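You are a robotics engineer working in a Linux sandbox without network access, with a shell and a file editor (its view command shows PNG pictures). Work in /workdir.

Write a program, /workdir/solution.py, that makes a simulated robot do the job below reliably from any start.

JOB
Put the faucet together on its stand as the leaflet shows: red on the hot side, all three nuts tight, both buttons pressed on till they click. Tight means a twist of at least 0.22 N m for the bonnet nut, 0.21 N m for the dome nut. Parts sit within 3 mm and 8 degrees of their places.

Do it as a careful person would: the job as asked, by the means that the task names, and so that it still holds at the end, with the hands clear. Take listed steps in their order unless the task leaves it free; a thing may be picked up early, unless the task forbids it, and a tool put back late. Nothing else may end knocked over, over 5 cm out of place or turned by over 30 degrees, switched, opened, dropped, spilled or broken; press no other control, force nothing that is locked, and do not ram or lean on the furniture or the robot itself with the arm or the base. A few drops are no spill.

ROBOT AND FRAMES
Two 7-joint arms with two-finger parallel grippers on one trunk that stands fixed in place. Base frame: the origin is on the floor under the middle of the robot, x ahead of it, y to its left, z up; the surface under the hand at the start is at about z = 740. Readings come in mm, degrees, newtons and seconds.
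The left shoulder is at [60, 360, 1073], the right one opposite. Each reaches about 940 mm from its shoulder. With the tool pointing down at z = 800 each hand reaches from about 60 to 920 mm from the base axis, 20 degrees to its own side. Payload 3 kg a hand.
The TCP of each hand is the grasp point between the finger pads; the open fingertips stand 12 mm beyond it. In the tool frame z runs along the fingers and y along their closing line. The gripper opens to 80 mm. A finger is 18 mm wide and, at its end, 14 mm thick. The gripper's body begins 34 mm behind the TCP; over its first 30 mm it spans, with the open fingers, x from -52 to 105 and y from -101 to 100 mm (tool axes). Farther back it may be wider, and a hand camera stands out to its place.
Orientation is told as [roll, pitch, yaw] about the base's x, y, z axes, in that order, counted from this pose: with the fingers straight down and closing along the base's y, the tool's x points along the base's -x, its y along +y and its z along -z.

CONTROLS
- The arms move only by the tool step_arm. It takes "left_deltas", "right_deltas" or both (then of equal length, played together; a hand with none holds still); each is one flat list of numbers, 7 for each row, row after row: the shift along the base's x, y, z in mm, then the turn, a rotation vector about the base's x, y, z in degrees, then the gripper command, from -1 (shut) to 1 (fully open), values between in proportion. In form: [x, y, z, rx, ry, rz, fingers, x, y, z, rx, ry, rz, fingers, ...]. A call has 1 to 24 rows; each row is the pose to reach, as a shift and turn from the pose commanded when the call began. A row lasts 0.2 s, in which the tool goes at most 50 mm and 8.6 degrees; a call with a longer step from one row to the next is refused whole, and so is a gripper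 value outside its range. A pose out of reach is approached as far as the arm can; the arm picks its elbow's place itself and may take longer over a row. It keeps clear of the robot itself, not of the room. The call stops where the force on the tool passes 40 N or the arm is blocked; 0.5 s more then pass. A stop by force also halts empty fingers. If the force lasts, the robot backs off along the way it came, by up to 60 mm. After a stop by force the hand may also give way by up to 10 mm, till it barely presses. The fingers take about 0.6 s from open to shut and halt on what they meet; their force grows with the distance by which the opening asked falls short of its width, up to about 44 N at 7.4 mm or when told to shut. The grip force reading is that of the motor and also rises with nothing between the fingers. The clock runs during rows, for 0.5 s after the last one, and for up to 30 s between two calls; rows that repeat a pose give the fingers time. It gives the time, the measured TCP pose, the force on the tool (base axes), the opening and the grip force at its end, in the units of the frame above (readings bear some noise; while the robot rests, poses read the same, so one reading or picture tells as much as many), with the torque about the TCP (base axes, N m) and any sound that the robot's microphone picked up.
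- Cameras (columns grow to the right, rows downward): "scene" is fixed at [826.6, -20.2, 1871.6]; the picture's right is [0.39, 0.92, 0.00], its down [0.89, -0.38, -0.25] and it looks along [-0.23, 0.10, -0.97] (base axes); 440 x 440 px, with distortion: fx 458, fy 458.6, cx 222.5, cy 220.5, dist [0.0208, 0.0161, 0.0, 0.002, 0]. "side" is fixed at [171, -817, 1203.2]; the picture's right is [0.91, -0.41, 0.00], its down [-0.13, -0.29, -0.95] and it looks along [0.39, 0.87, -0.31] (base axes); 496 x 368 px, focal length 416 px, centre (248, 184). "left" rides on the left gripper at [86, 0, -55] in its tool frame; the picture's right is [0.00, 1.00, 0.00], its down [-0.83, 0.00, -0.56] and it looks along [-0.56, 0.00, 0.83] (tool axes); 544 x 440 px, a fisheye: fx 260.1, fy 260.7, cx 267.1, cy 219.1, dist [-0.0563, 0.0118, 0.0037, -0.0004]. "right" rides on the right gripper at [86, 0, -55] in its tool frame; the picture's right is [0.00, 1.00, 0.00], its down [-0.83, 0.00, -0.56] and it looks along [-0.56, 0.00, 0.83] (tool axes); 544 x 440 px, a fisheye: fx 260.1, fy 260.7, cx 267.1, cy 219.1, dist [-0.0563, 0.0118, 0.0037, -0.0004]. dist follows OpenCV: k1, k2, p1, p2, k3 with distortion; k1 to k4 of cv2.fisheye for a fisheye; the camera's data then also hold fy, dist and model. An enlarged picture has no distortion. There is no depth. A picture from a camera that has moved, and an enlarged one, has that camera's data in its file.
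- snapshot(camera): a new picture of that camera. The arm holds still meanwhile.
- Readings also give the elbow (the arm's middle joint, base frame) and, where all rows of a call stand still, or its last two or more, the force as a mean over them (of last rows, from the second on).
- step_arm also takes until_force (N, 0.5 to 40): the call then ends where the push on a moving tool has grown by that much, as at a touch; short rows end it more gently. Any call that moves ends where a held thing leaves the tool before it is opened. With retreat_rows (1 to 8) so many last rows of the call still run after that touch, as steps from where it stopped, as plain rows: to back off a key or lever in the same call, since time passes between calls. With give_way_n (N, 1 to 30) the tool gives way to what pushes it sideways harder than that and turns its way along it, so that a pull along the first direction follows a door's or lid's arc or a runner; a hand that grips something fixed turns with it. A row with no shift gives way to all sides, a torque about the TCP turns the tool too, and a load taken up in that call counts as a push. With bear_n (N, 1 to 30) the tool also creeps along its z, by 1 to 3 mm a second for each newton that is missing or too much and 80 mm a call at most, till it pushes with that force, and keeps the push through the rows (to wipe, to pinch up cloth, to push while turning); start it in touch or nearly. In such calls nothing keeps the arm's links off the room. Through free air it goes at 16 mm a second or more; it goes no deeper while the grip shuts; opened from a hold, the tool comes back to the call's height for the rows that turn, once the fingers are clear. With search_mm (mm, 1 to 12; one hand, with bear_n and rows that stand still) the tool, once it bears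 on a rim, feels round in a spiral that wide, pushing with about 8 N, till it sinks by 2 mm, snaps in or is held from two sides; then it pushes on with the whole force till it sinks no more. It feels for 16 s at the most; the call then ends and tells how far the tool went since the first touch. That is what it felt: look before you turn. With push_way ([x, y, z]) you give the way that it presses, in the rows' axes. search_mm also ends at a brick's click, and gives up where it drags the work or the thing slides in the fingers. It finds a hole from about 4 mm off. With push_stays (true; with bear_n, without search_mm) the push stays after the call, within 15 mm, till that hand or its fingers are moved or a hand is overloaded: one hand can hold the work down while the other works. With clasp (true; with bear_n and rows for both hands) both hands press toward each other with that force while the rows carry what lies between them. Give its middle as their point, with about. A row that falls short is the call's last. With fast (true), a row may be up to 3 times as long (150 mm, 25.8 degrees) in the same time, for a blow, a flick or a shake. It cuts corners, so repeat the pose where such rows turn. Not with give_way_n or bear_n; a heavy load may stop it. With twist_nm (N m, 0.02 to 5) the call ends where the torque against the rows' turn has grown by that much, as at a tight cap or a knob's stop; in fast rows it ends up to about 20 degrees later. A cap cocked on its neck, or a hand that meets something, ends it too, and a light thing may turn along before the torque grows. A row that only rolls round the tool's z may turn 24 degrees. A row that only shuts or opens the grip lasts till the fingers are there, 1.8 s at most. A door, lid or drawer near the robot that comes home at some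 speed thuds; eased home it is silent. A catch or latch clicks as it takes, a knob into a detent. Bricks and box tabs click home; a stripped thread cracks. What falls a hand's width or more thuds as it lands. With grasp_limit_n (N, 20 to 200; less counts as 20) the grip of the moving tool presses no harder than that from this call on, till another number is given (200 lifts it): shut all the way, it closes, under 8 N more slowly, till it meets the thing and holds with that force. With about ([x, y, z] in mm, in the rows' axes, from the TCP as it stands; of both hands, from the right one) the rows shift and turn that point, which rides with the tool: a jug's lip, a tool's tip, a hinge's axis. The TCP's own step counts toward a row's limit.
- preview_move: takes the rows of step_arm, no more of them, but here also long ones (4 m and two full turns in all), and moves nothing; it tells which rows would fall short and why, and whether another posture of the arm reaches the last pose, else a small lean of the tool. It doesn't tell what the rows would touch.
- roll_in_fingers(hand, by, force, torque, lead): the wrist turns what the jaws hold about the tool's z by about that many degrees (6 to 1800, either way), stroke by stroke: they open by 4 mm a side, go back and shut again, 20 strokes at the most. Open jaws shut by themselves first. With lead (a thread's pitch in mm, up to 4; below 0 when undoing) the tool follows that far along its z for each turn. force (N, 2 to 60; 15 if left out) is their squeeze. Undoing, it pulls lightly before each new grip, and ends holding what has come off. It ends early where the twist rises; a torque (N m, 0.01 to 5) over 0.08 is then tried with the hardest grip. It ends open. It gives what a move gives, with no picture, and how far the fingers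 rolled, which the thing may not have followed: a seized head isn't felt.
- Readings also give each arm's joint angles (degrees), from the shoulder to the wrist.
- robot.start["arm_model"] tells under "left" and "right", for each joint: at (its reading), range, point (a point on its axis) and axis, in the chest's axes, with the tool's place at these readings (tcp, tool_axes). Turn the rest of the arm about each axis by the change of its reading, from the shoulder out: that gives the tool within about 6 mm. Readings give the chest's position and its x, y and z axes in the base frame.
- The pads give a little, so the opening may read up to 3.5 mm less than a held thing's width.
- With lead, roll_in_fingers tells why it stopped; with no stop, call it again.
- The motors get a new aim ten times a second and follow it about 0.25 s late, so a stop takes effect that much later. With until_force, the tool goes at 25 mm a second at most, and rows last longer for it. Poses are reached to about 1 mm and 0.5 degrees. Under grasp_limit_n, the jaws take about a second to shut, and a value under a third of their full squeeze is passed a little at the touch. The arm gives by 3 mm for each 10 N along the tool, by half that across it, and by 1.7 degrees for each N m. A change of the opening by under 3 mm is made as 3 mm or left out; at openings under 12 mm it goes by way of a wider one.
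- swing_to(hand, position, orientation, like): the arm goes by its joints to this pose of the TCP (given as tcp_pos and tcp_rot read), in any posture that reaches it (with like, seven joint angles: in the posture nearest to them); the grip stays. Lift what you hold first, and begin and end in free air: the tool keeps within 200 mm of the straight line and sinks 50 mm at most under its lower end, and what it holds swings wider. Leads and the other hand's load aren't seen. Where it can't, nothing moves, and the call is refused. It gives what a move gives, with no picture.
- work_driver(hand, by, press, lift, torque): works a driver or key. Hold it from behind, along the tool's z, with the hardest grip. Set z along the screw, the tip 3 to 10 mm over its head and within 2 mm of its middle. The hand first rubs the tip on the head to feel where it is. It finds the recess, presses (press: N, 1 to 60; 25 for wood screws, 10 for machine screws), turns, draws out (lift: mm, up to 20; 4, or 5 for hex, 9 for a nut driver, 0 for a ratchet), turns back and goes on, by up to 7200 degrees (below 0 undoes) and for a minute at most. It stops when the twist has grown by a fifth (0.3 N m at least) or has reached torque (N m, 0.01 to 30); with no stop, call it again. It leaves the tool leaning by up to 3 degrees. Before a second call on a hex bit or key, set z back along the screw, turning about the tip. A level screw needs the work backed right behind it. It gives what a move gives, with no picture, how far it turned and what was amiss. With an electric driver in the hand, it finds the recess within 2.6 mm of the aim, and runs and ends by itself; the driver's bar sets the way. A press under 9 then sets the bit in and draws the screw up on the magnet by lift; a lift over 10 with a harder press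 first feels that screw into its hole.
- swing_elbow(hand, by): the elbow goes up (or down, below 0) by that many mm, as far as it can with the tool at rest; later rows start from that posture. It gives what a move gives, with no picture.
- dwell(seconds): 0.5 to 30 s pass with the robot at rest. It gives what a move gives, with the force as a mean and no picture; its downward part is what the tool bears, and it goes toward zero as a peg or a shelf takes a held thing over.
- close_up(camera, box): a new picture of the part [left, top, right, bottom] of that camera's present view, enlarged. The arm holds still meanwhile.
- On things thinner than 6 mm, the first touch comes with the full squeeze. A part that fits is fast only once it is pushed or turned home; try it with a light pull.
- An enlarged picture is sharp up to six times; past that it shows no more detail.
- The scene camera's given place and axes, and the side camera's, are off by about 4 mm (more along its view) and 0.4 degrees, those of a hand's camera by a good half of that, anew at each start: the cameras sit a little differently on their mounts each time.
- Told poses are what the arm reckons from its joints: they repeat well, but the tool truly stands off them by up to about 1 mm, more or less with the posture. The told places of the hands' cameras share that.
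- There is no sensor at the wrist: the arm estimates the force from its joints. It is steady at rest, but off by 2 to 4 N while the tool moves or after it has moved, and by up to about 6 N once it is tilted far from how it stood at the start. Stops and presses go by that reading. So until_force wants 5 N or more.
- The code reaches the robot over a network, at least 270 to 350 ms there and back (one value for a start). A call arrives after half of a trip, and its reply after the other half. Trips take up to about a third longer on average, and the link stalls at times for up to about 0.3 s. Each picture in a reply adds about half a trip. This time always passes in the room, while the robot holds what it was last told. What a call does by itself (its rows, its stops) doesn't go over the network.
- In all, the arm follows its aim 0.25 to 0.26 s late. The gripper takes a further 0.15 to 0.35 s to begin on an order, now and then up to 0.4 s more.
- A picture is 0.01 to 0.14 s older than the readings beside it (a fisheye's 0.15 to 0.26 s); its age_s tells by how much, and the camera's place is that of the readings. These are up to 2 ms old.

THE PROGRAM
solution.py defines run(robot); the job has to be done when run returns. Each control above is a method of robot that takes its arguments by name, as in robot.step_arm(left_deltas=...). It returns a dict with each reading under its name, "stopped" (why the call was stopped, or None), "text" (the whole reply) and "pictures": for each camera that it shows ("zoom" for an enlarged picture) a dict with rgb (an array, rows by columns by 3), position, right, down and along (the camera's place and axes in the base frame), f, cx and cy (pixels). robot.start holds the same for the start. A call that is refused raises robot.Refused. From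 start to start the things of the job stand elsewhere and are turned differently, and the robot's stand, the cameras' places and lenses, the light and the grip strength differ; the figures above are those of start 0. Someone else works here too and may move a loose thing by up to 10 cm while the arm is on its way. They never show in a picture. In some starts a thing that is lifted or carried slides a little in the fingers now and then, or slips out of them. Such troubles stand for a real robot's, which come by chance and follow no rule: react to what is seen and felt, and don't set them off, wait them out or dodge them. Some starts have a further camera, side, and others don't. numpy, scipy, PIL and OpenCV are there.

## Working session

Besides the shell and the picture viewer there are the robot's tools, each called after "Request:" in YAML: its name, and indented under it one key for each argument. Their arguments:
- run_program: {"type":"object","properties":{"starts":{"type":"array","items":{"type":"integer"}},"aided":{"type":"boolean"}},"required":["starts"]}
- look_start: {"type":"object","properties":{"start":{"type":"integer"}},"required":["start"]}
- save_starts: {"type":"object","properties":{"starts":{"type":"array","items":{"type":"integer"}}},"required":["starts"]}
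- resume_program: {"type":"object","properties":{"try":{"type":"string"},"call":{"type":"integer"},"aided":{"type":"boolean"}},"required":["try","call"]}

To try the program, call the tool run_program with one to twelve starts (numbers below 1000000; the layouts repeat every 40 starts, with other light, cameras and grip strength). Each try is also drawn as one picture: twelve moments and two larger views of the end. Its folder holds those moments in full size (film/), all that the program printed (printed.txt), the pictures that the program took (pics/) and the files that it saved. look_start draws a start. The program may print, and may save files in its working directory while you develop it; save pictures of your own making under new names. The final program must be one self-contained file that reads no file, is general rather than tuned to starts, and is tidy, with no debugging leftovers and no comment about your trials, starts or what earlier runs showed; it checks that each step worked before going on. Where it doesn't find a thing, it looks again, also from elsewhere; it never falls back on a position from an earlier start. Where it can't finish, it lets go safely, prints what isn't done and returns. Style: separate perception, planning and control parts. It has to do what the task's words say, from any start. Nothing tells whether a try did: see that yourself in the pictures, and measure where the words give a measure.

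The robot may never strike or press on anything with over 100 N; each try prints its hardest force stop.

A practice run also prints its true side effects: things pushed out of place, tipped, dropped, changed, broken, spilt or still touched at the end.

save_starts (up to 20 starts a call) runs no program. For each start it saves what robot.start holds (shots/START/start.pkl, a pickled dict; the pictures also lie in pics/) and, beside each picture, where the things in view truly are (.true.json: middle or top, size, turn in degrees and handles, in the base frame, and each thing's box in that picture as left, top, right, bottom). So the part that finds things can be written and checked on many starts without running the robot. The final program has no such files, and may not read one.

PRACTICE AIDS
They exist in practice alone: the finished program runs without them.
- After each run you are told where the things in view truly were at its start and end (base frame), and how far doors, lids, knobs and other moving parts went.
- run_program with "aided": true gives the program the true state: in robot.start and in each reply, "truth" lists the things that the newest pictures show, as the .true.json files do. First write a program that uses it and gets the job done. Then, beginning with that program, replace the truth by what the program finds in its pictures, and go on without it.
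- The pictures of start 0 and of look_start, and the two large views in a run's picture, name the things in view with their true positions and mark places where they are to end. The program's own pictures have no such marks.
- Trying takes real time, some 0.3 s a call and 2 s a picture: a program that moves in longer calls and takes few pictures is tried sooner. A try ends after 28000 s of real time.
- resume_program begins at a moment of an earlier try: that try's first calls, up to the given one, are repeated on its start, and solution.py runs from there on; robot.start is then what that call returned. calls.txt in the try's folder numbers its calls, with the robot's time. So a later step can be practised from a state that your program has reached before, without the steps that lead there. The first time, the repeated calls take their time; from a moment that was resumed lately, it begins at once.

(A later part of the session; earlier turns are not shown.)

```bash
cd /workdir/dev; sed -n 1,420p p6_job.py
```

```text
# ============================================================================= job

MOST_TRIES = 12
SETBACKS = Trouble, ValueError, LookupError, cv2.error      # the last three: pictures that gave nothing to go by
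HOVER = 87.0                # the height over the deck at which a held part is checked
THREAD_PITCH = 1.5
TIGHT, TWIST_NOISE = 0.22, 0.07
SEARCH = [0 * X] + [turn(Z * angle) @ X * radius for radius in (1.2, 2.4) for angle in (0, 180, 90, 270)]


def twist_reached(twists, idle):
    """The twist that a nut has had at least, from noisy readings and what is read with nothing in the fingers.

    Once the nut stands, the fingers ratchet over its flats: it is the peaks that count.
    """
    return max((np.mean(sorted(twists[-last:])[-peaks:]) - spare * TWIST_NOISE - min(idle, np.median(twists))
                for last, peaks, spare in ((3, 2, 2.2), (12, 3, 1.3), (40, 8, 0.7)) if peaks < len(twists)),
               default=0.0)


class Job:
    def __init__(self, robot):
        self.link = Link(robot)
        self.arms = [Arm(self.link, side) for side in ('left', 'right')]
        self.scene, self.surveys, self.clicks_before = Scene(), 0, 0
        self.lost_at = None     # where a part has left a hand
        self.planner = Planner(self.scene, {arm.side: arm.reach for arm in self.arms})

    def arm(self, side):
        return self.arms[side == 'right']

    def other(self, arm):
        return self.arms[arm is self.arms[0]]

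    # ---- looking

    def sweep(self, arm):
        """Views from above of the arm's half of the table."""
        self.other(arm).park()
        views = []
        ahead, aside = ((0, 0), (-50, 70), (20, -70))[self.surveys % 3]
        for x, y, lean in ((500, 430, 12), (740, 430, 0), (720, 140, 0), (500, 140, 12)):
            arm.travel(tool_pose((x + ahead, (y + aside) * arm.outward, 1060), lean=lean))
            views.append(arm.look(carry(arm.pose, (38, 0, 125)), 102))
        arm.camera.table_colour = np.median([view.rgb[::4, ::4] for view in views], axis=(0, 1, 2))
        return views

    def circle(self, arm, place, height, span):
        """Views of a place from up to six sides."""
        self.other(arm).park()
        views = []
        for x, y, z, yaw in ((-50, 0, 60, 0), (40, 0, 0, 0), (0, -20, 0, 90), (0, 50, 60, 90),
                             (-40, 0, 0, 175), (20, 20, 60, 175)):
            pose = tool_pose(place + (x, y * arm.outward, height + z), -yaw * arm.outward)
            if arm.reach.cost(pose) < np.inf:
                arm.travel(pose)
                views.append(arm.look(place, span))
        return views

    def calibrate(self, arm, guess):
        """Learn where the stand is for this hand, and how its camera sits."""
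        views = self.circle(arm, guess.position, 130, 125)
        slid = [slide_onto_edges(about_middle(guess, turn(Z * yaw)), views, grid(X, Y, 8, 1))
                for yaw in range(-4, 5, 2)]
        stand = fit(max(slid, key=lambda thing: thing.score), views, [5, 5, 0, 0, 0, 3], reach=6, camera=arm.camera)
        log('calibrated', arm.side, stand, len(views))
        if stand.score < 0.45:
            raise Trouble('the stand was not seen clearly')
        self.scene.stand[arm.side] = stand.pose

    def survey(self):
        views = [view for arm in self.arms for view in self.sweep(arm)]
        self.surveys += 1
        if len(self.scene.stand) < 2:
            guesses = Mosaic(views).candidates(STAND, 1)
            if not guesses:
                raise Trouble('the stand was not found')
            for arm in self.arms[::-1]:
                self.calibrate(arm, guesses[0])
        self.scene.take_stock('right', views)
        if self.scene.upset and self.scene.missing():
            self.search(views)
        self.scene.expect_rod()
        log('survey; missing', [shape.name for shape in self.scene.missing()], len(self.scene.furniture))

    def search(self, views):
        """Look for missing parts from more sides: first where one was lost, later round the stand."""
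        place, arm = self.scene.stand['right'][:3, 3], self.arms[self.surveys % 2]
        if self.lost_at is not None:
            place = np.append(np.clip(self.lost_at[:2], (480, -400), (760, 400)), place[2])
            arm, self.lost_at = self.arms[int(place[1] < 0)], None
        count = len(self.scene.loose)  # log(
        self.scene.find_strays(arm.side, views + self.circle(arm, place, 190, 200))
        log('strays', *self.scene.loose[count:], *map(error, self.scene.loose[count:]))

    def locate(self, arm, thing, views):
        """Refit a lying part to close views."""
        others = self.scene.around(arm.side, thing)
        found = relocate(thing, views, others, self.scene.upset and len(views) == 1)
        (found.score > 0.45 and confirms(views[-1], found, others) > 0.3 and found.shape is thing.shape and not found.shape.tumbled_from) or log('  located', found, confirms(views[-1], found, others), error(found), show=(views[-1], [found], others))
        edges = confirms(views[-1], found, others)
        if found.score < (0.12 if edges > 0.6 else 0.3) or edges < (0.3 if found.shape.leans else 0.12):
            self.scene.loose.remove(thing)      # clear edges make up for colours, since chrome mirrors the table
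            self.scene.refuted.append(thing)
            raise Trouble(f'the {thing.shape.name} is not where it was')
        thing.shape, thing.pose = found.shape, found.pose

    def measure_load(self, arm):
        """Refit the part in the fingers."""
        held = arm.held
        if not arm.holds():
            raise Trouble(f'the {held.shape.name} has slipped out')
        if held.shape is SPOUT and abs(arm.load.pose[2, 2]) < 0.8:      # only chrome shows: it would mislead
            return
        view = arm.look(carry(arm.pose, Z * 15), 45) if held.shape is SPOUT else arm.look(held.middle, held.shape.span)
        others = self.scene.around(arm.side, held)
        found = refit_held(held, arm.pose, view, others)
        if held.shape.part is ROD:
            view = arm.look(found.position, 25)
            found = find_tip(found, arm.pose, view, others)
        log('  in hand', found, 'shift', (inverse(arm.pose) @ found.pose - arm.load.pose)[:3, 3], 'turn', np.linalg.norm(rotvec_of((inverse(held.pose) @ found.pose)[:3, :3])), error(found), show=(view, [found], others))
        arm.load = Thing(held.shape, inverse(arm.pose) @ found.pose, found.score)

    # ---- taking and setting down

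    def close_on(self, arm, thing, grasp):
        """Grip a thing, which the fingers centre and align between them."""
        arm.grip(thing, grasp.width)
        load = inverse(arm.pose) @ thing.pose
        if thing.shape.part.round or thing.shape is SPOUT:
            axis = load[:3, 2]
            if thing.shape is SPOUT:
                axis = load[:3, :3] @ min(SPOUT.solids, key=lambda solid: solid.distance(grasp.pose[:3, 3])).axis
            load = frame(rotation=turn_between(axis, axis * (Y if abs(axis[1]) > 0.9 else X + Z))) @ load
        load[1, 3] -= carry(load, Z * thing.shape.height / 2 if thing.shape.part.round else grasp.pose[:3, 3])[1]
        arm.load = Thing(thing.shape, load)
        log('  gripped', arm.opening, arm.reading('gripper_force'))
        self.measure_load(arm)

    def pick(self, errand):
        """Take a part from where it lies; gives the arm that holds it."""
        arm, thing, grasp = self.arm(errand.side), errand.thing, errand.grasp
        planned, tool = replace(thing), thing.pose @ grasp.pose
        log('pick', thing, arm.side, 'yaw %.0f lean %.0f cost' % (heading(-tool[:3, 0]), 180 - tilt_of(tool)), errand.cost)

        def sight(views):
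            views = [*views, arm.look(thing.middle, thing.shape.span)]
            self.locate(arm, thing, views)
            now = shifted(tool, thing.position - planned.position) if thing.shape.round else thing.pose @ grasp.pose
            if thing.shape is not planned.shape or not alike(now, tool, 5, 10) or arm.reach.cost(now) == np.inf:
                raise Trouble(f'the {thing.shape.name} has moved')
            return views, now

        def over(pose, height):
            return shifted(pose, lift(height, grasp.slant))

        self.other(arm).park()
        arm.set_opening(grasp.opening)
        with self.planner.trying(tool):
            arm.travel(over(tool, travel_height(tool) - tool[2, 3]))
        self.scene.review(arm.side, arm.look(thing.middle, 130))
        if thing not in self.scene.loose:
            raise Trouble(f'the {thing.shape.name} is not where it was')
        views, aim = sight([])
        drop = max(thing.skin[:, 2].max() - lowest_point(aim, grasp.opening), 0) + 6
        with self.planner.trying(aim):
            arm.move(over(aim, max(drop + 15, SLANT_HEIGHT)), over(aim, drop + 15), over(aim, drop))
        views, aim = sight(views)
        with self.planner.trying(aim):
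            arm.move(over(aim, drop))
            arm.feel(-lift(drop, grasp.slant), 12, 4)
            if arm.pose[2, 3] > aim[2, 3] + 2.5:
                raise Trouble(f'the fingers met something beside the {thing.shape.name}')
            if not thing.shape.leans:
                sight(views)
            self.scene.loose.remove(thing)
            self.close_on(arm, thing, grasp)
        way_out = self.planner.way_out(arm.side, arm.held)
        if way_out.any():
            arm.move(shifted(arm.aim, Z * 2), shifted(arm.aim, Z * 2 + way_out), step=8)
        arm.move(shifted(arm.aim, Z * 30), step=15)
        if thing.shape is ROD:      # its tip shows only once it is out of the holder
            arm.rise()
            self.measure_load(arm)
        return arm

    def set_down(self, arm):
        """Put the held part on a free spot of the table."""
        self.other(arm).park()
        self.measure_load(arm)
        width = arm.opening + 2
        cost, pose = self.planner.resting_place(arm.side, arm.held, Grasp(inverse(arm.load.pose), width))
        if cost == np.inf:
            raise Trouble(f'there is no room for the {arm.load.shape.name}')
        log('set down at', pose[:3, 3])
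        arm.travel(shifted(pose, Z * 60) @ inverse(arm.load.pose))
        self.measure_load(arm)
        tool = pose @ inverse(arm.load.pose)
        arm.move(shifted(tool, Z * 8), step=20)
        arm.drive(shifted(tool, -Z * 3), 6)
        part = Thing(arm.load.shape, pose)
        self.scene.loose += at_rest(part) or [part] * (part.shape is ROD)
        arm.open(width + 10)
        arm.move(shifted(arm.aim, Z * 60), step=20)

    def reach_for(self, taker, giver, grasp):
        """Bring a hand up to the part that the other one offers and grip it; gives the part as that hand sees it."""
        view = taker.look(carry(giver.held.pose, (-20, 0, 30)), 75)
        part = find_offered(giver.held, giver.hand, view)
        log('  offered', part, (inverse(giver.held.pose) @ part.pose)[:3, 3], error(part), show=(view, [part], [giver.hand]))
        taker.move(part.pose @ grasp.pose @ frame(-Z * 35))
        views = [view, taker.look(carry(part.pose, (-20, 0, 30)), 70)]
        part = fit(part, views, [2, 2, 2, 2, 2, 2], [giver.hand], 4)
        log('  offered', part, (inverse(giver.held.pose) @ part.pose)[:3, 3], error(part), show=(views[-1], [part], [giver.hand]))
        if part.score < 0.3 or not giver.holds():
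            raise Trouble(f'the {part.shape.name} was not seen in the other hand')
        tool = part.pose @ grasp.pose
        taker.move(tool @ frame(-Z * 30), tool, step=10)
        taker.grip(part, grasp.width)
        taker.load = Thing(part.shape, inverse(taker.pose) @ part.pose)
        return part

    def hand_over(self, giver):
        """Pass the spout, held by its tube, to the other hand, which takes it by the hub; gives that arm."""
        taker, grasp = self.other(giver), plain_grasps(SPOUT)[0]
        cost, pose = self.planner.meeting(giver.side, Grasp(inverse(giver.load.pose), giver.opening))
        if cost == np.inf:
            raise Trouble('the hands can not meet')
        giver.travel(pose @ inverse(giver.load.pose))
        self.measure_load(giver)
        standoff = pose @ grasp.pose @ frame(-Z * 90)
        taker.set_opening(grasp.opening + 8)
        taker.travel(standoff)
        try:
            spout = self.reach_for(taker, giver, grasp)
        except Trouble:
            taker.open(80)
            taker.move(standoff, step=20)
            raise
        giver.open(giver.opening + 14)
        giver.move(giver.aim @ frame(-Z * 70), step=20)
        self.close_on(taker, spout, grasp)
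        giver.park()
        return taker

    def make_room(self):
        """Shift the parts that the growing faucet would keep the hands from."""
        things = self.planner.shut_in()
        log('shut in', *things)
        for _ in range(8):
            errand = self.planner.shifting([thing for thing in things if thing in self.scene.loose])
            if errand is None:
                return
            self.set_down(self.pick(errand))

    def fetch(self, step):
        """Take a step's part so that it can be put in its place; gives the arm that holds it."""
        for _ in range(8):
            if not self.scene.lying(step.shape):
                self.survey()
            errand = self.planner.fetching(step)
            if errand:
                arm = self.pick(errand)
                return self.hand_over(arm) if step.shape is SPOUT else arm
            errand = self.planner.shifting(self.scene.lying(step.shape))
            if errand is None:
                break
            self.set_down(self.pick(errand))
        for thing in self.scene.lying(step.shape):      # it may have been mistaken: look anew
            self.scene.loose.remove(thing)
            self.scene.refuted.append(thing)
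        raise Trouble(f'no hand can take the {step.shape.name}')

    # ---- putting on

    def height(self, arm):
        """Of the held part's foot over the deck."""
        return arm.held.position[2] - self.scene.stand[arm.side][2, 3]

    def tool_for(self, arm, goal, height):
        """The tool's pose that holds the part over its goal, with its foot at a height over the deck."""
        return at_height(goal, self.scene.stand[arm.side][2, 3] + height) @ inverse(arm.load.pose)

    def align(self, arm, goal, height):
        tool = self.tool_for(arm, goal, height)
        for _ in range(5):
            arm.move(shifted(tool, Z * 4), step=12)
            arm.move(tool, step=4)
            if apart(arm.held.pose, goal) < 0.35:
                break
        log('  aligned', _, (arm.pose - tool)[:3, 3], rotvec_of((inverse(goal) @ arm.held.pose)[:3, :3]))

    def sink(self, arm, goal, height, force):
        """Push the held part down to a height, as far as a force takes it; tells the height that it got to."""
        return height + arm.drive(self.tool_for(arm, goal, height), force)

    def hover(self, arm, step):
        """Carry the held part over its place and check it there; gives its goal."""
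        cost, goal = self.planner.goal(arm.side, step, Grasp(inverse(arm.load.pose), arm.opening))
        if cost == np.inf:
            raise Trouble(f'the {step.shape.name} is held so that it can not be put on')
        tool = self.tool_for(arm, goal, HOVER)
        if apart(arm.aim, tool) < 10:
            arm.move(at_height(arm.aim, tool[2, 3]), tool, step=15)
        else:
            arm.travel(tool)
        self.measure_load(arm)
        if step.shape in (GASKET, PLATE) and abs(inverse(arm.load.pose)[1, 3]) > 8:
            raise Trouble(f'the {step.shape.name} is held off its middle')
        return goal

    def insert(self, arm, step):
        """Lower the held part into its place, feeling round for the way in; tells the height that it got to."""
        for offset in SEARCH:
            goal = shifted(self.hover(arm, step), offset)
            self.align(arm, goal, step.entry + 1.5)
            depth = max(step.caught - 3, step.release)
            height = self.sink(arm, goal, depth, LIGHT_PUSH)
            if step.caught < height < step.entry - 4:
                height = self.sink(arm, goal, depth, 2 * LIGHT_PUSH)
            log('  sank to', height, offset)
            if height < step.caught:
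                return self.sink(arm, goal, step.release, step.force)
        raise Trouble(f'{step.title} does not go in')

    def put_on(self, arm, step):
        """Bring the held part to its place and let go of it there; tells how high its foot may still be."""
        place = self.scene.stand[arm.side] @ step.part.pose
        try:
            height = self.insert(arm, step)
        except Trouble:
            if arm.holds() or apart(arm.held.pose, place) > 10:
                raise
            height = HOVER      # it has slipped out right over its place, and may have fallen into it
        log('  released at', height, 'clicks', self.link.clicks)
        self.scene.built.append(step.part)
        opening = arm.opening + 9
        if step.shape is SEAT:      # eased out of the fingers, so that it falls without a spin
            arm.open(GRIPS[SEAT][1])
        arm.open(opening)
        arm.rise()
        return height

    def approach(self, plan, opening, purpose):
        """Bring the hand of a plan (cost, side, pose) over its pose; gives that arm and the pose."""
        if plan[0] == np.inf:
            raise Trouble(f'there is no room to {purpose}')
        arm, tool = self.arm(plan[1]), plan[2]
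        self.other(arm).park()
        arm.set_opening(opening)
        arm.travel(shifted(tool, Z * 75))
        return arm, tool

    def ease_down(self, step):
        """Work the gasket down from the valves' tops, keeping it level, or it jams; tells the height that it got to.

        Flat fingertips push it till the post stops the hand; a leaning grip takes it on from there.
        """
        width, start, end = GRIPS[GASKET][1], VALVE_TOP - 4.5, 10.5
        tools = [tool_pose((2.5, 0, start + step.top + FINGERTIP), yaw) for yaw in (0, 180)]
        arm, tool = self.approach(self.planner.at_the_post(tools, 40), 40, f'push {step.title} down')
        arm.move(shifted(tool, Z * 10), step=15)
        short = arm.drive(tool, FIRM_PUSH - 4)
        for radius in (2, 3.5, 5):
            if short > 2:       # it is caught on a valve's rim
                short = arm.wiggle(tool, radius)
        start += short
        log('  pushed to', start, arm.side, check(self, step))
        arm.rise()
        tools = [tool_pose((3.5, 5 * way, end + 10.5), 90 * way, 37) for way in (1, -1)]
        arm, tool = self.approach(self.planner.at_the_post(tools, width + 10), width + 10, f'grip {step.title}')
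        arm.move(shifted(tool, Z * (start - end + 5)), step=12)
        arm.move(shifted(tool, Z * (start - end)), step=4)
        arm.grip(step.part, width)
        end += arm.drive(tool, FIRM_PUSH)
        log('  eased to', end, arm.side, check(self, step))
        arm.open(width + 10)
        arm.rise()
        return end

    def press(self, step, height, force, nudge=0.0):
        """Press with the fingertips on a part whose foot is below a height; tells how far it is from home."""
        arm, tool = self.approach(self.planner.pressing(step, nudge), step.straddle, f'press {step.title}')
        arm.move(shifted(tool, Z * (height - step.place[2] + 8)), step=15)
        proud = arm.drive(shifted(tool, -Z * 4), force) - 4
        arm.rise()
        log('  pressed', step.title, arm.side, proud, 'clicks', self.link.clicks, check(self, step))
        self.check_entered(arm, step, proud)
        return proud

    def check_entered(self, arm, step, proud):
        """Make sure that a part which was felt so far above its place is there and has found its way in."""
        spot = self.scene.stand[arm.side] @ frame((*step.place[:2], step.top))
        absent = proud < -HOME or step.shape is SEAT and not shows_seat(arm.look(spot[:3, 3], 20), spot)
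        if absent or proud > step.leeway:
            self.scene.built.pop()
            if step.shape.round and not absent:
                self.take_hold(step, proud)     # to be set down and fetched anew
            raise Trouble(f'{step.title} is not in its place')

    def take_hold(self, step, proud):
        """Grip a part that is stuck so far above its place; gives the arm that holds it."""
        grasp = plain_grasps(step.shape)[0]
        foot = max(step.top + proud - min(step.top - step.place[2], step.shape.height), step.release)
        arm, tool = self.approach(self.planner.holding(step, foot), max(grasp.opening, 32), f'grip {step.title}')
        arm.feel((tool - arm.aim)[:3, 3], 12, 4)
        arm.grip(step.part, grasp.width)
        arm.load = Thing(step.shape, inverse(grasp.pose))
        return arm

    def work_in(self, step, proud):
        """Twist a cartridge down from so far above its place: that lays flat a seat which is wedged under it."""
        arm = self.take_hold(step, proud)
        start, opening = arm.aim, arm.opening + 16
        arm.grind(proud + 5, FIRM_PUSH - 6)
        for angle in (-45, 45):     # two crosswise grips stand it upright
            arm.open(opening)
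            arm.move(at_height(start, arm.pose[2, 3]) @ frame(rotation=turn(Z * angle)))
            arm.shut()
        arm.open(opening)
```

```bash
cd /workdir/dev; sed -n 420,544p p6_job.py; sed -n 280,345p p4_planning.py
```

```text
        arm.open(opening)
        arm.rise()

    def screw(self, step, proud):
        """Turn a nut down from so far above its place, a quarter turn at a time; tells the twist that it took."""
        width, thread = GRIPS[step.shape][1], proud * 360 / THREAD_PITCH
        arm, home = self.approach(self.planner.holding(step, step.place[2]), width + 9, f'turn {step.title}')
        twists, reached = [], 0.0

        def at(turned, angle):
            left = max(thread - turned - angle, 0) * THREAD_PITCH / 360
            return shifted(home, Z * left) @ frame(rotation=turn(Z * (angle - 45)))

        def stroke(turned, stride):
            for angle in np.arange(stride, 91, stride):
                arm.follow([at(turned, angle - back) for back in np.arange(stride - 7.5, -1, -7.5)])
                yield arm.twist()

        arm.move(shifted(at(0, 45), Z * 50))
        if arm.feel(-Z * 50, 12, 4):
            raise Trouble(f'the fingers met something beside {step.title}')
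        arm.follow([at(0, angle) for angle in (22.5, 0)], fast=True)
        idle = np.mean(list(stroke(0, 7.5)))
        for turned in range(0, int(thread) + 630, 90):
            arm.follow([at(turned, angle) for angle in (67.5, 45, 22.5, 0)], fast=True)
            arm.settle()
            arm.grip(step.part, width)
            for twist in stroke(turned, 7.5 if turned > thread - 330 else 90):
                twists.append(twist)
                reached = max(reached, twist_reached(twists[:-2], idle))    # two more steps for good measure
                if reached > TIGHT:
                    break
            arm.open(width + 9)
            if reached > TIGHT:
                break
        log('  tight', turned, 'of', thread, np.array(twists[-12:]), 'idle', idle, np.median(twists), reached)
        arm.move(at(turned, 45))
        arm.rise()
        return reached

    # ---- the whole job

    def carry_out(self, step):
        """Do a step, or what is left of it, and check it."""
        height = step.entry
        if len(self.scene.built) == STEPS.index(step):
            if step.shape in (CARTRIDGES['red'], SPOUT):
                self.make_room()
            self.clicks_before = self.link.clicks
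            height = self.put_on(self.fetch(step), step)
            if step.shape is GASKET:
                height = self.ease_down(step)
        unclicked = step.clicks and self.link.clicks == self.clicks_before
        proud = self.press(step, height, FIRM_PUSH if step.shape is GASKET or unclicked else LIGHT_PUSH)
        if step.screwed:
            twist = self.screw(step, proud)
            if twist < TIGHT / 2:
                raise Trouble(f'{step.title} does not get tight')
            if twist < TIGHT:
                print(f'Not sure that {step.title} is tight: the fingers slip at {twist:.2f} N m or a little more.')
            proud = self.press(step, height, LIGHT_PUSH)
        for nudge in (-7, 0, 7, 0):
            if proud > HOME and step.shape in CARTRIDGES.values():
                self.work_in(step, proud)
            if proud > HOME / 2 and step.shape is not SEAT:
                proud = self.press(step, height, FIRM_PUSH, nudge)
        if proud > HOME:
            raise Trouble(f'{step.title} is not home')
        if step.clicks and self.link.clicks == self.clicks_before:
            raise Trouble(f'{step.title} has not clicked')

    def free_hands(self):
        """Set down what the hands hold and take them up into free air."""
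        for arm in self.arms:
            if arm.load is not None and not arm.holds():
                arm.load, self.lost_at = None, arm.held.middle
            if arm.load is None and arm.opening < 75:
                arm.open(arm.opening + 5)
            arm.rise()
        for arm in self.arms:
            if arm.load is not None:
                self.set_down(arm)

    def attempt(self, action, *arguments):
        """Try an action till it works, freeing the hands and looking for lost parts after each trouble."""
        for tries in range(MOST_TRIES):
            try:
                if tries:
                    self.free_hands()
                    if self.scene.stand and self.scene.missing():
                        self.survey()
                return action(*arguments)
            except SETBACKS as trouble:
                print(f'Trouble: {trouble}.')
                log('TROUBLE', check(self, None), '' if isinstance(trouble, Trouble) else 'BUG ' + __import__('traceback').format_exc())
        raise Trouble(f'{MOST_TRIES} tries were not enough')

    def assemble(self):
        """Tells which steps are left undone."""
        done = 0
        try:
            self.attempt(self.survey)
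            for step in STEPS:
                self.attempt(self.carry_out, step)
                done += 1
                print(f'Done: {step.title}.')
                save(self, 'step%d' % done)
        except Trouble as trouble:
            print(f'Giving up: {trouble}.')
        return STEPS[done:]

    def withdraw(self):
        self.free_hands()
        for arm in self.arms:
            arm.park()


def run(robot):
    job = Job(robot)
    undone = job.assemble()
    try:
        job.attempt(job.withdraw)
    except Trouble:
        print('The hands are not clear.')
    print('Not done: ' + ', '.join(step.title for step in undone) if undone else 'The faucet is put together.')
    return np.vstack([np.stack(np.meshgrid(*np.transpose(solid.bounds)), -1).reshape(-1, 3) for solid in solids])


FINGER_CORNERS, PALM_CORNERS = corners_of(gripper(0).solids[:3]), corners_of(PALM[:-1])


def lowest_point(pose, opening):
    """The height of the fingertips, or of the hand's body with 4 mm to spare."""
    fingers = np.vstack([(FINGER_CORNERS + Y * opening / 2) * (1, way, 1) for way in (1, -1)])
    return pose[2, 3] + min((fingers @ pose[2, :3]).min(), (PALM_CORNERS @ pose[2, :3]).min() - 4)


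def rate_grasps(reach, thing, grasps, obstacles, enough=6):
    """The best of the grasps that are free and in reach, with their whole costs; also the things in the way."""
    tools = [thing.pose @ grasp.pose for grasp in grasps]
    highs = [shifted(tool, lift(TRAVEL_Z + 30 - tool[2, 3], obstacles.slant)) for tool in tools]
    costs = [grasp.cost + max(reach.cost(tool), reach.cost(high)) for grasp, tool, high in zip(grasps, tools, highs)]
    rated, blockers = [], []
    for index in np.argsort(costs):
        if costs[index] == np.inf or (len(rated) >= enough and costs[index] > rated[enough - 1].cost):
            break
        grasp, tool = grasps[index], tools[index]
        for play in (12, 5) if grasp.play == 12 else [grasp.play]:
            clearance, blocker = obstacles.clearance(Thing(gripper(grasp.width + play), tool))
            if clearance > 4:
                break
        if crowding(clearance) == np.inf:
            blockers.append(blocker)
        elif lowest_point(tool, grasp.width + play) > TABLE_Z - 1 and not obstacles.meet(reach.limbs(tool)):
            cost = costs[index] + crowding(clearance) + (play < 12) + 2 * obstacles.hide(tool, tool[:3, 3] - Z * 5)
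            rated.append(Grasp(grasp.pose, grasp.width, cost, play, obstacles.slant))
            rated.sort(key=lambda other: other.cost)
    return rated, blockers


def tool_cost(reach, tool, opening, obstacles, room=0.0):
    """How awkward it is to come down to a pose, and to twist by room degrees either way there."""
    cost = max(reach.cost(tool, room), reach.cost(shifted(tool, Z * 100), room))
    if cost == np.inf or lowest_point(tool, opening) < TABLE_Z - 1 or obstacles.meet(reach.limbs(tool)):
        return np.inf
    hands = [Thing(gripper(opening), shifted(tool, Z) @ frame(rotation=turn(Z * twist))) for twist in {-room, 0, room}]
    return cost + crowding(min(obstacles.clearance(hand)[0] for hand in hands) + 1.5)


def ways_to_rest(shape, grasp):
    """(cost, pose) in which a part can be let go over the table's origin with the hand clear of it, the best first.

    A part may be let go a little high or tilted. Failing all else, it is let go with the tool upright.
    """
    part, closing = shape.part, grasp.pose[:3, 1]
    rests = [(0, rest[:3, :3]) for rest in part.rests if part is not ROD]
    if part.round:
        rests += [(QUARTER_TURN, turn(X * 90) @ turn(Z * (way - heading(closing)))) for way in (0, 180)]
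    if part in EITHER_WAY_UP or part in UPSIDE_DOWN:
        rests.append((2 * QUARTER_TURN * (part in UPSIDE_DOWN), turn(X * 180)))
    tilts = [(abs(tilt) / 3, turn(closing * tilt)) for tilt in ((0, 5, -5, 10, -10, 14, -14) if part.round else (0,))]
    choices = [(cost + more, rest @ tilt) for cost, rest in rests for more, tilt in tilts]
    ways = []
    endwise = part.round and abs(closing[2]) > 0.9
    for cost, rotation in [*choices, (QUARTER_TURN if endwise else MAKESHIFT, TOOL_DOWN @ grasp.pose[:3, :3].T)]:
        if rotation[2] @ grasp.pose[:3, 2] < -0.4:
            pose = centred(shape, frame(-Z * (part.skin @ rotation[2]).min(), rotation))
            rise = max(0.0, -lowest_point(pose @ grasp.pose, grasp.opening))
            if rise < 6:
                ways.append((cost + rise / 2, shifted(pose, Z * rise)))
    return sorted(ways, key=lambda way: way[0])
```

```bash
cd /workdir/dev; cat p2_shapes.py
```

```text
# ========================================================================== shapes

TABLE_Z = 740.0
DECK_HEIGHT = 50.0
VALVE_Y, VALVE_TOP, POST_TOP, ROD_X = 51.0, 30.0, 75.0, 22.0


@dataclass(eq=False)
class Shape:
    """A rigid thing in its own frame: z is up and 0 at its foot."""
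    name: str
    solids: list
    edges: list = field(default_factory=list)      # sharp edges, as points and tangents
    barrels: list = field(default_factory=list)    # cylinders whose sides show as edges
    paint: list = field(default_factory=list)      # (colour, weight, points); below 0: not that colour
    period: float = 0.0                            # the range of turns that look different; 0 if round
    rests: tuple = (frame(),)                      # its poses when it lies at the table's origin
    spacing: float = 4.0                           # of the points that stand for its surface
    leans: bool = False                            # it is long enough to lie half on something else
    tumbled_from: 'Shape' = None                   # the part of which this is the look when it has fallen over

    @property
    def part(self):
        return self.tumbled_from or self

    @property
    def round(self):
        """Whether it hardly matters how it is turned about its z."""
        return self.period <= 90

    @cached_property
    def skin(self):
        return np.vstack([solid.skin(self.spacing) for solid in self.solids])

    @cached_property
    def middle(self):
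        """The middle of its main colour, else of its body."""
        points = self.paint[0][2] if self.paint else self.skin
        return (points.min(0) + points.max(0)) / 2

    @cached_property
    def height(self):
        return self.skin[:, 2].max()

    @cached_property
    def radius(self):
        return np.linalg.norm(self.skin[:, :2], axis=1).max()

    @cached_property
    def span(self):
        """How far round its middle a picture of it should reach."""
        return np.abs(self.skin - self.middle).max() + 14

    def distance(self, points):
        return np.min([solid.distance(points) for solid in self.solids], axis=0)

    def outline(self, eye):
        curves = self.edges + [edge for barrel in self.barrels for edge in barrel.outline(eye)]
        return np.vstack([curve[0] for curve in curves]), np.vstack([curve[1] for curve in curves])


def upright(radius, low, high, x=0.0, y=0.0):
    return Cylinder((x, y, low), (x, y, high), radius)


def disc_paint(colour, inner, outer, z):
    return [(colour, 1.0, band(inner + 1.5, outer - 1.5, z)), (colour, -1.0, band(outer + 4, outer + 7, z))]


def make_stand():
    """Its origin is where the post meets the deck; the hot side is +y and the spout points to -x."""
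    valves = [upright(13.8, 0, VALVE_TOP, y=y) for y in (VALVE_Y, -VALVE_Y)]
    hot, cold = (-40.5, -29.7, 34.2, 67.9, 0), (-40.5, -29.7, -67.9, -34.2, 0)
    deck = (-42.2, 46, -100, 100, 0)
    blank = patch(*deck, spacing=5)
    return Shape(
        'stand',
        [Box((-42.2, -100, -10), (46, 100, 0)), Box((-35, -90, -46), (39, 90, -10)),
         Box((-52, -115, -50), (52, 115, -45)), upright(7.9, 0, 63), upright(5, 63, POST_TOP), *valves],
        rectangle(*deck) + rectangle(*hot, 2) + rectangle(*cold, 2),
        [upright(7.8, 14, 58)] + [upright(13.75, 13, 27, y=y) for y in (VALVE_Y, -VALVE_Y)],
        [('white', 0.6, blank[(np.abs(blank[:, 0] - 2) > 22) | (np.abs(blank[:, 1]) > 75)]),
         ('white', -0.6, border(*deck)), ('red', 0.25, patch(*hot)), ('blue', 0.25, patch(*cold)),
         ('brass', 0.2, np.vstack([band(1, 9, 0, y=y) for y in (VALVE_Y, 0, -VALVE_Y)]))],
        360, (frame(Z * DECK_HEIGHT),))


def make_strip(name, colour, thickness, ribs=()):
    """The gasket and the deck plate: the origin is the middle hole, and the small hole lies at +x."""
    holes = [(14.7, 0, VALVE_Y), (14.7, 0, -VALVE_Y), (8.7, 0, 0), (4.0, ROD_X, 0)]
    outer = (-24, 31, -83, 83, thickness)
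    face = patch(-22, 30, -78, 79, thickness)
    for radius, x, y in holes:
        face = face[np.hypot(face[:, 0] - x, face[:, 1] - y) > radius + 1.5]
    return Shape(
        name, [Box((-24, -83, 0), (31, 83, thickness)), *ribs],
        rectangle(*outer, corner=16) + [circle(r, thickness, x, y, 32 if r > 5 else 20) for r, x, y in holes],
        [], [(colour, 1.0, face), (colour, -0.5, border(*outer)),
             (colour, -0.5, np.vstack([band(1, 10, thickness, y=y) for y in (VALVE_Y, -VALVE_Y)]))],
        360, leans=True)


def make_cartridge(colour):
    return Shape(
        colour + ' cartridge', [upright(9.9, 0, 20), upright(4, 20, 59)],
        [circle(9.8, 19.3), circle(3.9, 58.2, count=16)],
        [upright(9.9, 9, 19), upright(4, 24, 57)], disc_paint(colour, 2.5, 10, 16))


def make_button(colour):
    return Shape(colour + ' button', [upright(10.9, 0, 9.3), upright(9.4, 9.3, 11)],
                 [circle(9.4, 11), circle(10.9, 9.3), circle(10.9, 4.8), circle(10.9, 0)],
                 [upright(10.9, 1, 9)], disc_paint(colour, -0.5, 11, 9))


def make_spout():
    """Its origin is under the hub; the outlet is at -x and the lift rod's guide at +x."""
    bends = [(-13, 0, 29.3), (-60, 0, 50.5), (-95, 0, 55.7), (-105, 0, 38)]
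    tubes = [Cylinder(a, b, 9.8) for a, b in zip(bends, bends[1:])]
    solids = [upright(15, 0, 49), upright(7.5, 0, 19, ROD_X), *tubes]
    plane = patch(-130, 45, -15, 85, 0, 2.0)[:, [0, 2, 1]]
    gap = np.min([solid.distance(plane) for solid in solids], axis=0)
    rests = tuple(frame(Z * 15, turn(Y * -3.3) @ turn(X * way)) for way in (90, -90))
    return Shape(
        'spout', solids, [circle(15, 0), circle(15, 49), circle(8.1, 49, count=24),
                          circle(7.5, 0, ROD_X, count=16), circle(7.5, 19, ROD_X, count=16)],
        solids, [('pale', 1.0, plane[gap < -3]), ('pale', -1.0, plane[(gap > 3) & (gap < 9)])], 360, rests, leans=True)


STAND = make_stand()
GASKET = make_strip('gasket', 'black', 3)
PLATE = make_strip('deck plate', 'pale', 9, [Box((18, y - 1.5, 9), (30, y + 1.5, 14)) for y in (-10, 10)])
SEAT = Shape('valve seat', [upright(9.9, 0, 10)], [circle(9.8, 9.7), circle(9.8, 0.3), circle(4.9, 10, count=20)],
             [upright(9.9, 1, 9)], disc_paint('black', 3, 10, 6))
CARTRIDGES = {colour: make_cartridge(colour) for colour in ('red', 'blue')}
BONNET = Shape('bonnet nut', [upright(17, 0, 16)],
               [circle(18, 15.7, count=72, lobes=12, depth=1.2), circle(5.3, 15.7, count=24)],
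               [], disc_paint('brass', 6, 17, 16), 30)
SPOUT = make_spout()
DOME = Shape('dome nut', [upright(14, 0, 14.8), upright(11, 14.8, 18)],
             [circle(11, 18), circle(14, 14.8), circle(13.8, 0)], [], disc_paint('pale', -0.5, 13, 16))
SLEEVE = Shape('trim sleeve', [upright(22.4, 0, 30)], [circle(22.2, 29.8, count=60), circle(5.3, 30, count=24)],
               [], disc_paint('pale', 6, 22, 30))
HANDLE = Shape('handle', [upright(20.5, 0, 24)],
               [circle(21, 23.8, count=64, lobes=8, depth=1.2), circle(4.5, 24, count=24)],
               [], disc_paint('pale', 5, 20, 24), 45)
BUTTONS = {colour: make_button(colour) for colour in ('red', 'blue')}
ROD = Shape('lift rod', [upright(2.6, 0, 100.7), upright(7.3, 100.7, 113.5), upright(5.5, 113.5, 116)],
            [circle(2.6, 0), circle(7.3, 100.7), circle(7.3, 113.5), circle(5.5, 116)],
            [upright(2.6, 2, 98), upright(7.3, 102, 113)])
ROD_KNOB = Shape('rod knob', ROD.solids, ROD.edges[1:], ROD.barrels[1:])
ROD_TIP = Shape('rod tip', ROD.solids, [circle(2.6, 0, count=24)], [upright(2.6, 0.5, 14)])
PAST_ROD_TIP = Shape('past the rod tip', ROD.solids, [], [upright(2.6, -14, -3)])
ROD_SOCKET = np.array([55.0, 0.0, 12.0])
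HOLDER = Shape('rod holder', [Box((-75, -30, 0), (75, 30, 10)), upright(12, 10, 38, ROD_SOCKET[0]),
                              upright(7, 10, 33, -20.5)],
               [*rectangle(-75, 75, -30, 30, 10), circle(12, 38, ROD_SOCKET[0]), circle(7, 33, -20.5)], [],
               [('dark', 1.0, patch(-74, 75, -29, 30, 10)), ('dark', -1.0, border(-75, 75, -30, 30, 10))], 360)
RACK = Shape('rack', [Box((-75, -50, 0), (75, 50, 6))] + [Box((-75, y - 5, 6), (75, y + 5, 18)) for y in (-30, 30)],
             rectangle(-75, 75, -50, 50, 6) + rectangle(-75, 75, -35, -25, 18) + rectangle(-75, 75, 25, 35, 18),
             [], [('brass', 1.0, patch(-74, 75, -49, 50, 8)), ('brass', -1.0, border(-75, 75, -50, 50, 8))], 180)
LEAFLET = Shape('leaflet', [Box((0, -210, 0), (4, 210, 300))],
                [line((0, -210, 0), (0, 210, 0), 8)] + [line((0, y, 0), (0, y, 90)) for y in (-210, 210)], [],
                [('white', 1.0, patch(2, 14, -205, 205, 0)[:, [2, 1, 0]]),
                 ('white', -0.7, patch(-28, -6, -205, 205, 0)[:, [2, 1, 0]]),
                 ('white', -0.3, np.vstack([patch(2, 14, y, y + 24, 0) for y in (-240, 216)])[:, [2, 1, 0]])],
                120, (frame(Z * 2, turn(Y * 35)),), spacing=12)      # it faces the robot

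LOOSE_PARTS = {GASKET: 1, PLATE: 1, SEAT: 2, CARTRIDGES['red']: 1, CARTRIDGES['blue']: 1, BONNET: 2, SPOUT: 1,
               DOME: 1, SLEEVE: 2, HANDLE: 2, BUTTONS['red']: 1, BUTTONS['blue']: 1, ROD: 1}

# The edges that show at a round part's foot, and its colour.
FEET = {SEAT: ([circle(4.9, 0, count=20)], 'black'),
        BONNET: ([circle(18, 0.3, count=72, lobes=12, depth=1.2), circle(14.7, 0, count=48)], 'brass'),
        DOME: ([circle(14, 0), circle(5, 0, count=24)], 'pale'),
        SLEEVE: ([circle(22.2, 0.2, count=60), circle(20, 0, count=60)], 'pale'),
        HANDLE: ([circle(21, 0.2, count=64, lobes=8, depth=1.2), circle(4.5, 0, count=24)], 'pale'),
        ROD: ([], 'glinting'), **{shape: ([circle(9.8, 0.3)], colour) for colour, shape in CARTRIDGES.items()},
        **{shape: ([circle(4.3, 0, count=30)], colour) for colour, shape in BUTTONS.items()}}


def on_its_side(shape):
    foot, colour = FEET[shape]
    plane = patch(-shape.radius - 9, shape.radius + 9, -9, shape.height + 9, 0, 1.0)[:, [0, 2, 1]]
    gap, stem = shape.distance(plane), (plane[:, 2] > 20) & (shape in CARTRIDGES.values())
    paint = [(colour, 1.0, plane[(gap < -1.2) & ~stem]), (colour, -1.0, plane[(gap > 3) & (gap < 7)])]
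    if stem.any():
        paint = [(colour, 0.6, paint[0][2]), ('brass', 0.6, plane[(gap < -1.2) & stem]), paint[1]]
    rest = frame(Z * 2.6, turn(X * 87.3)) if shape is ROD else frame(Z * shape.radius, turn(X * 90))
    return replace(shape, edges=shape.edges + foot, barrels=shape.solids, paint=paint, period=360, rests=(rest,),
                   leans=shape is ROD, tumbled_from=shape)


def upside_down(shape):
    foot, colour = FEET[shape]
    return replace(shape, edges=foot + [circle(10.9, 0)] * (shape in BUTTONS.values()), barrels=[],
                   paint=disc_paint(colour, 4, shape.radius, 2), rests=(frame(Z * shape.height, turn(X * 180)),),
                   tumbled_from=shape)


ON_ITS_SIDE = {shape: on_its_side(shape) for shape in FEET}
UPSIDE_DOWN = {shape: upside_down(shape) for shape in (BONNET, DOME, SLEEVE, *BUTTONS.values())}
EITHER_WAY_UP = (SEAT, HANDLE)


def looks_of(part):
    """The shapes that a part may show on the table."""
    return [part] * (part is not ROD) + [forms[part] for forms in (ON_ITS_SIDE, UPSIDE_DOWN) if part in forms]


@dataclass(eq=False)
class Thing:
    shape: Shape
    pose: np.ndarray
    score: float = 0.0

    @property
    def position(self):
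        return self.pose[:3, 3]

    @property
    def skin(self):
        return carry(self.pose, self.shape.skin)

    @property
    def middle(self):
        return carry(self.pose, self.shape.middle)

    def distance(self, points):
        return self.shape.distance(carry(inverse(self.pose), points))


FINGERTIP = 12.0
PALM = [Box((-20, -101, -62), (20, 101, -35)), Box((-29, -102, -112), (29, 102, -62)),
        Box((-53, -15, -86), (-28, 15, -45)), Box((73, -16, -88), (111, 16, -49)), Box((28, -8, -102), (76, 8, -70)),
        upright(55, -260, -112)]


def gripper(opening):
    """The hand's shape in the tool frame."""
    fingers = []
    for way in (1, -1):
        for width, inner, outer, back, front in ((9, 0, 14.5, -9, FINGERTIP), (10.5, 6, 21, -18, -9),
                                                 (11, 10, 27, -36, -18)):
            near, far = sorted(way * (opening / 2 + y) for y in (inner, outer))
            fingers.append(Box((-width, near, back), (width, far, front)))
    return Shape('gripper', fingers + PALM)
```

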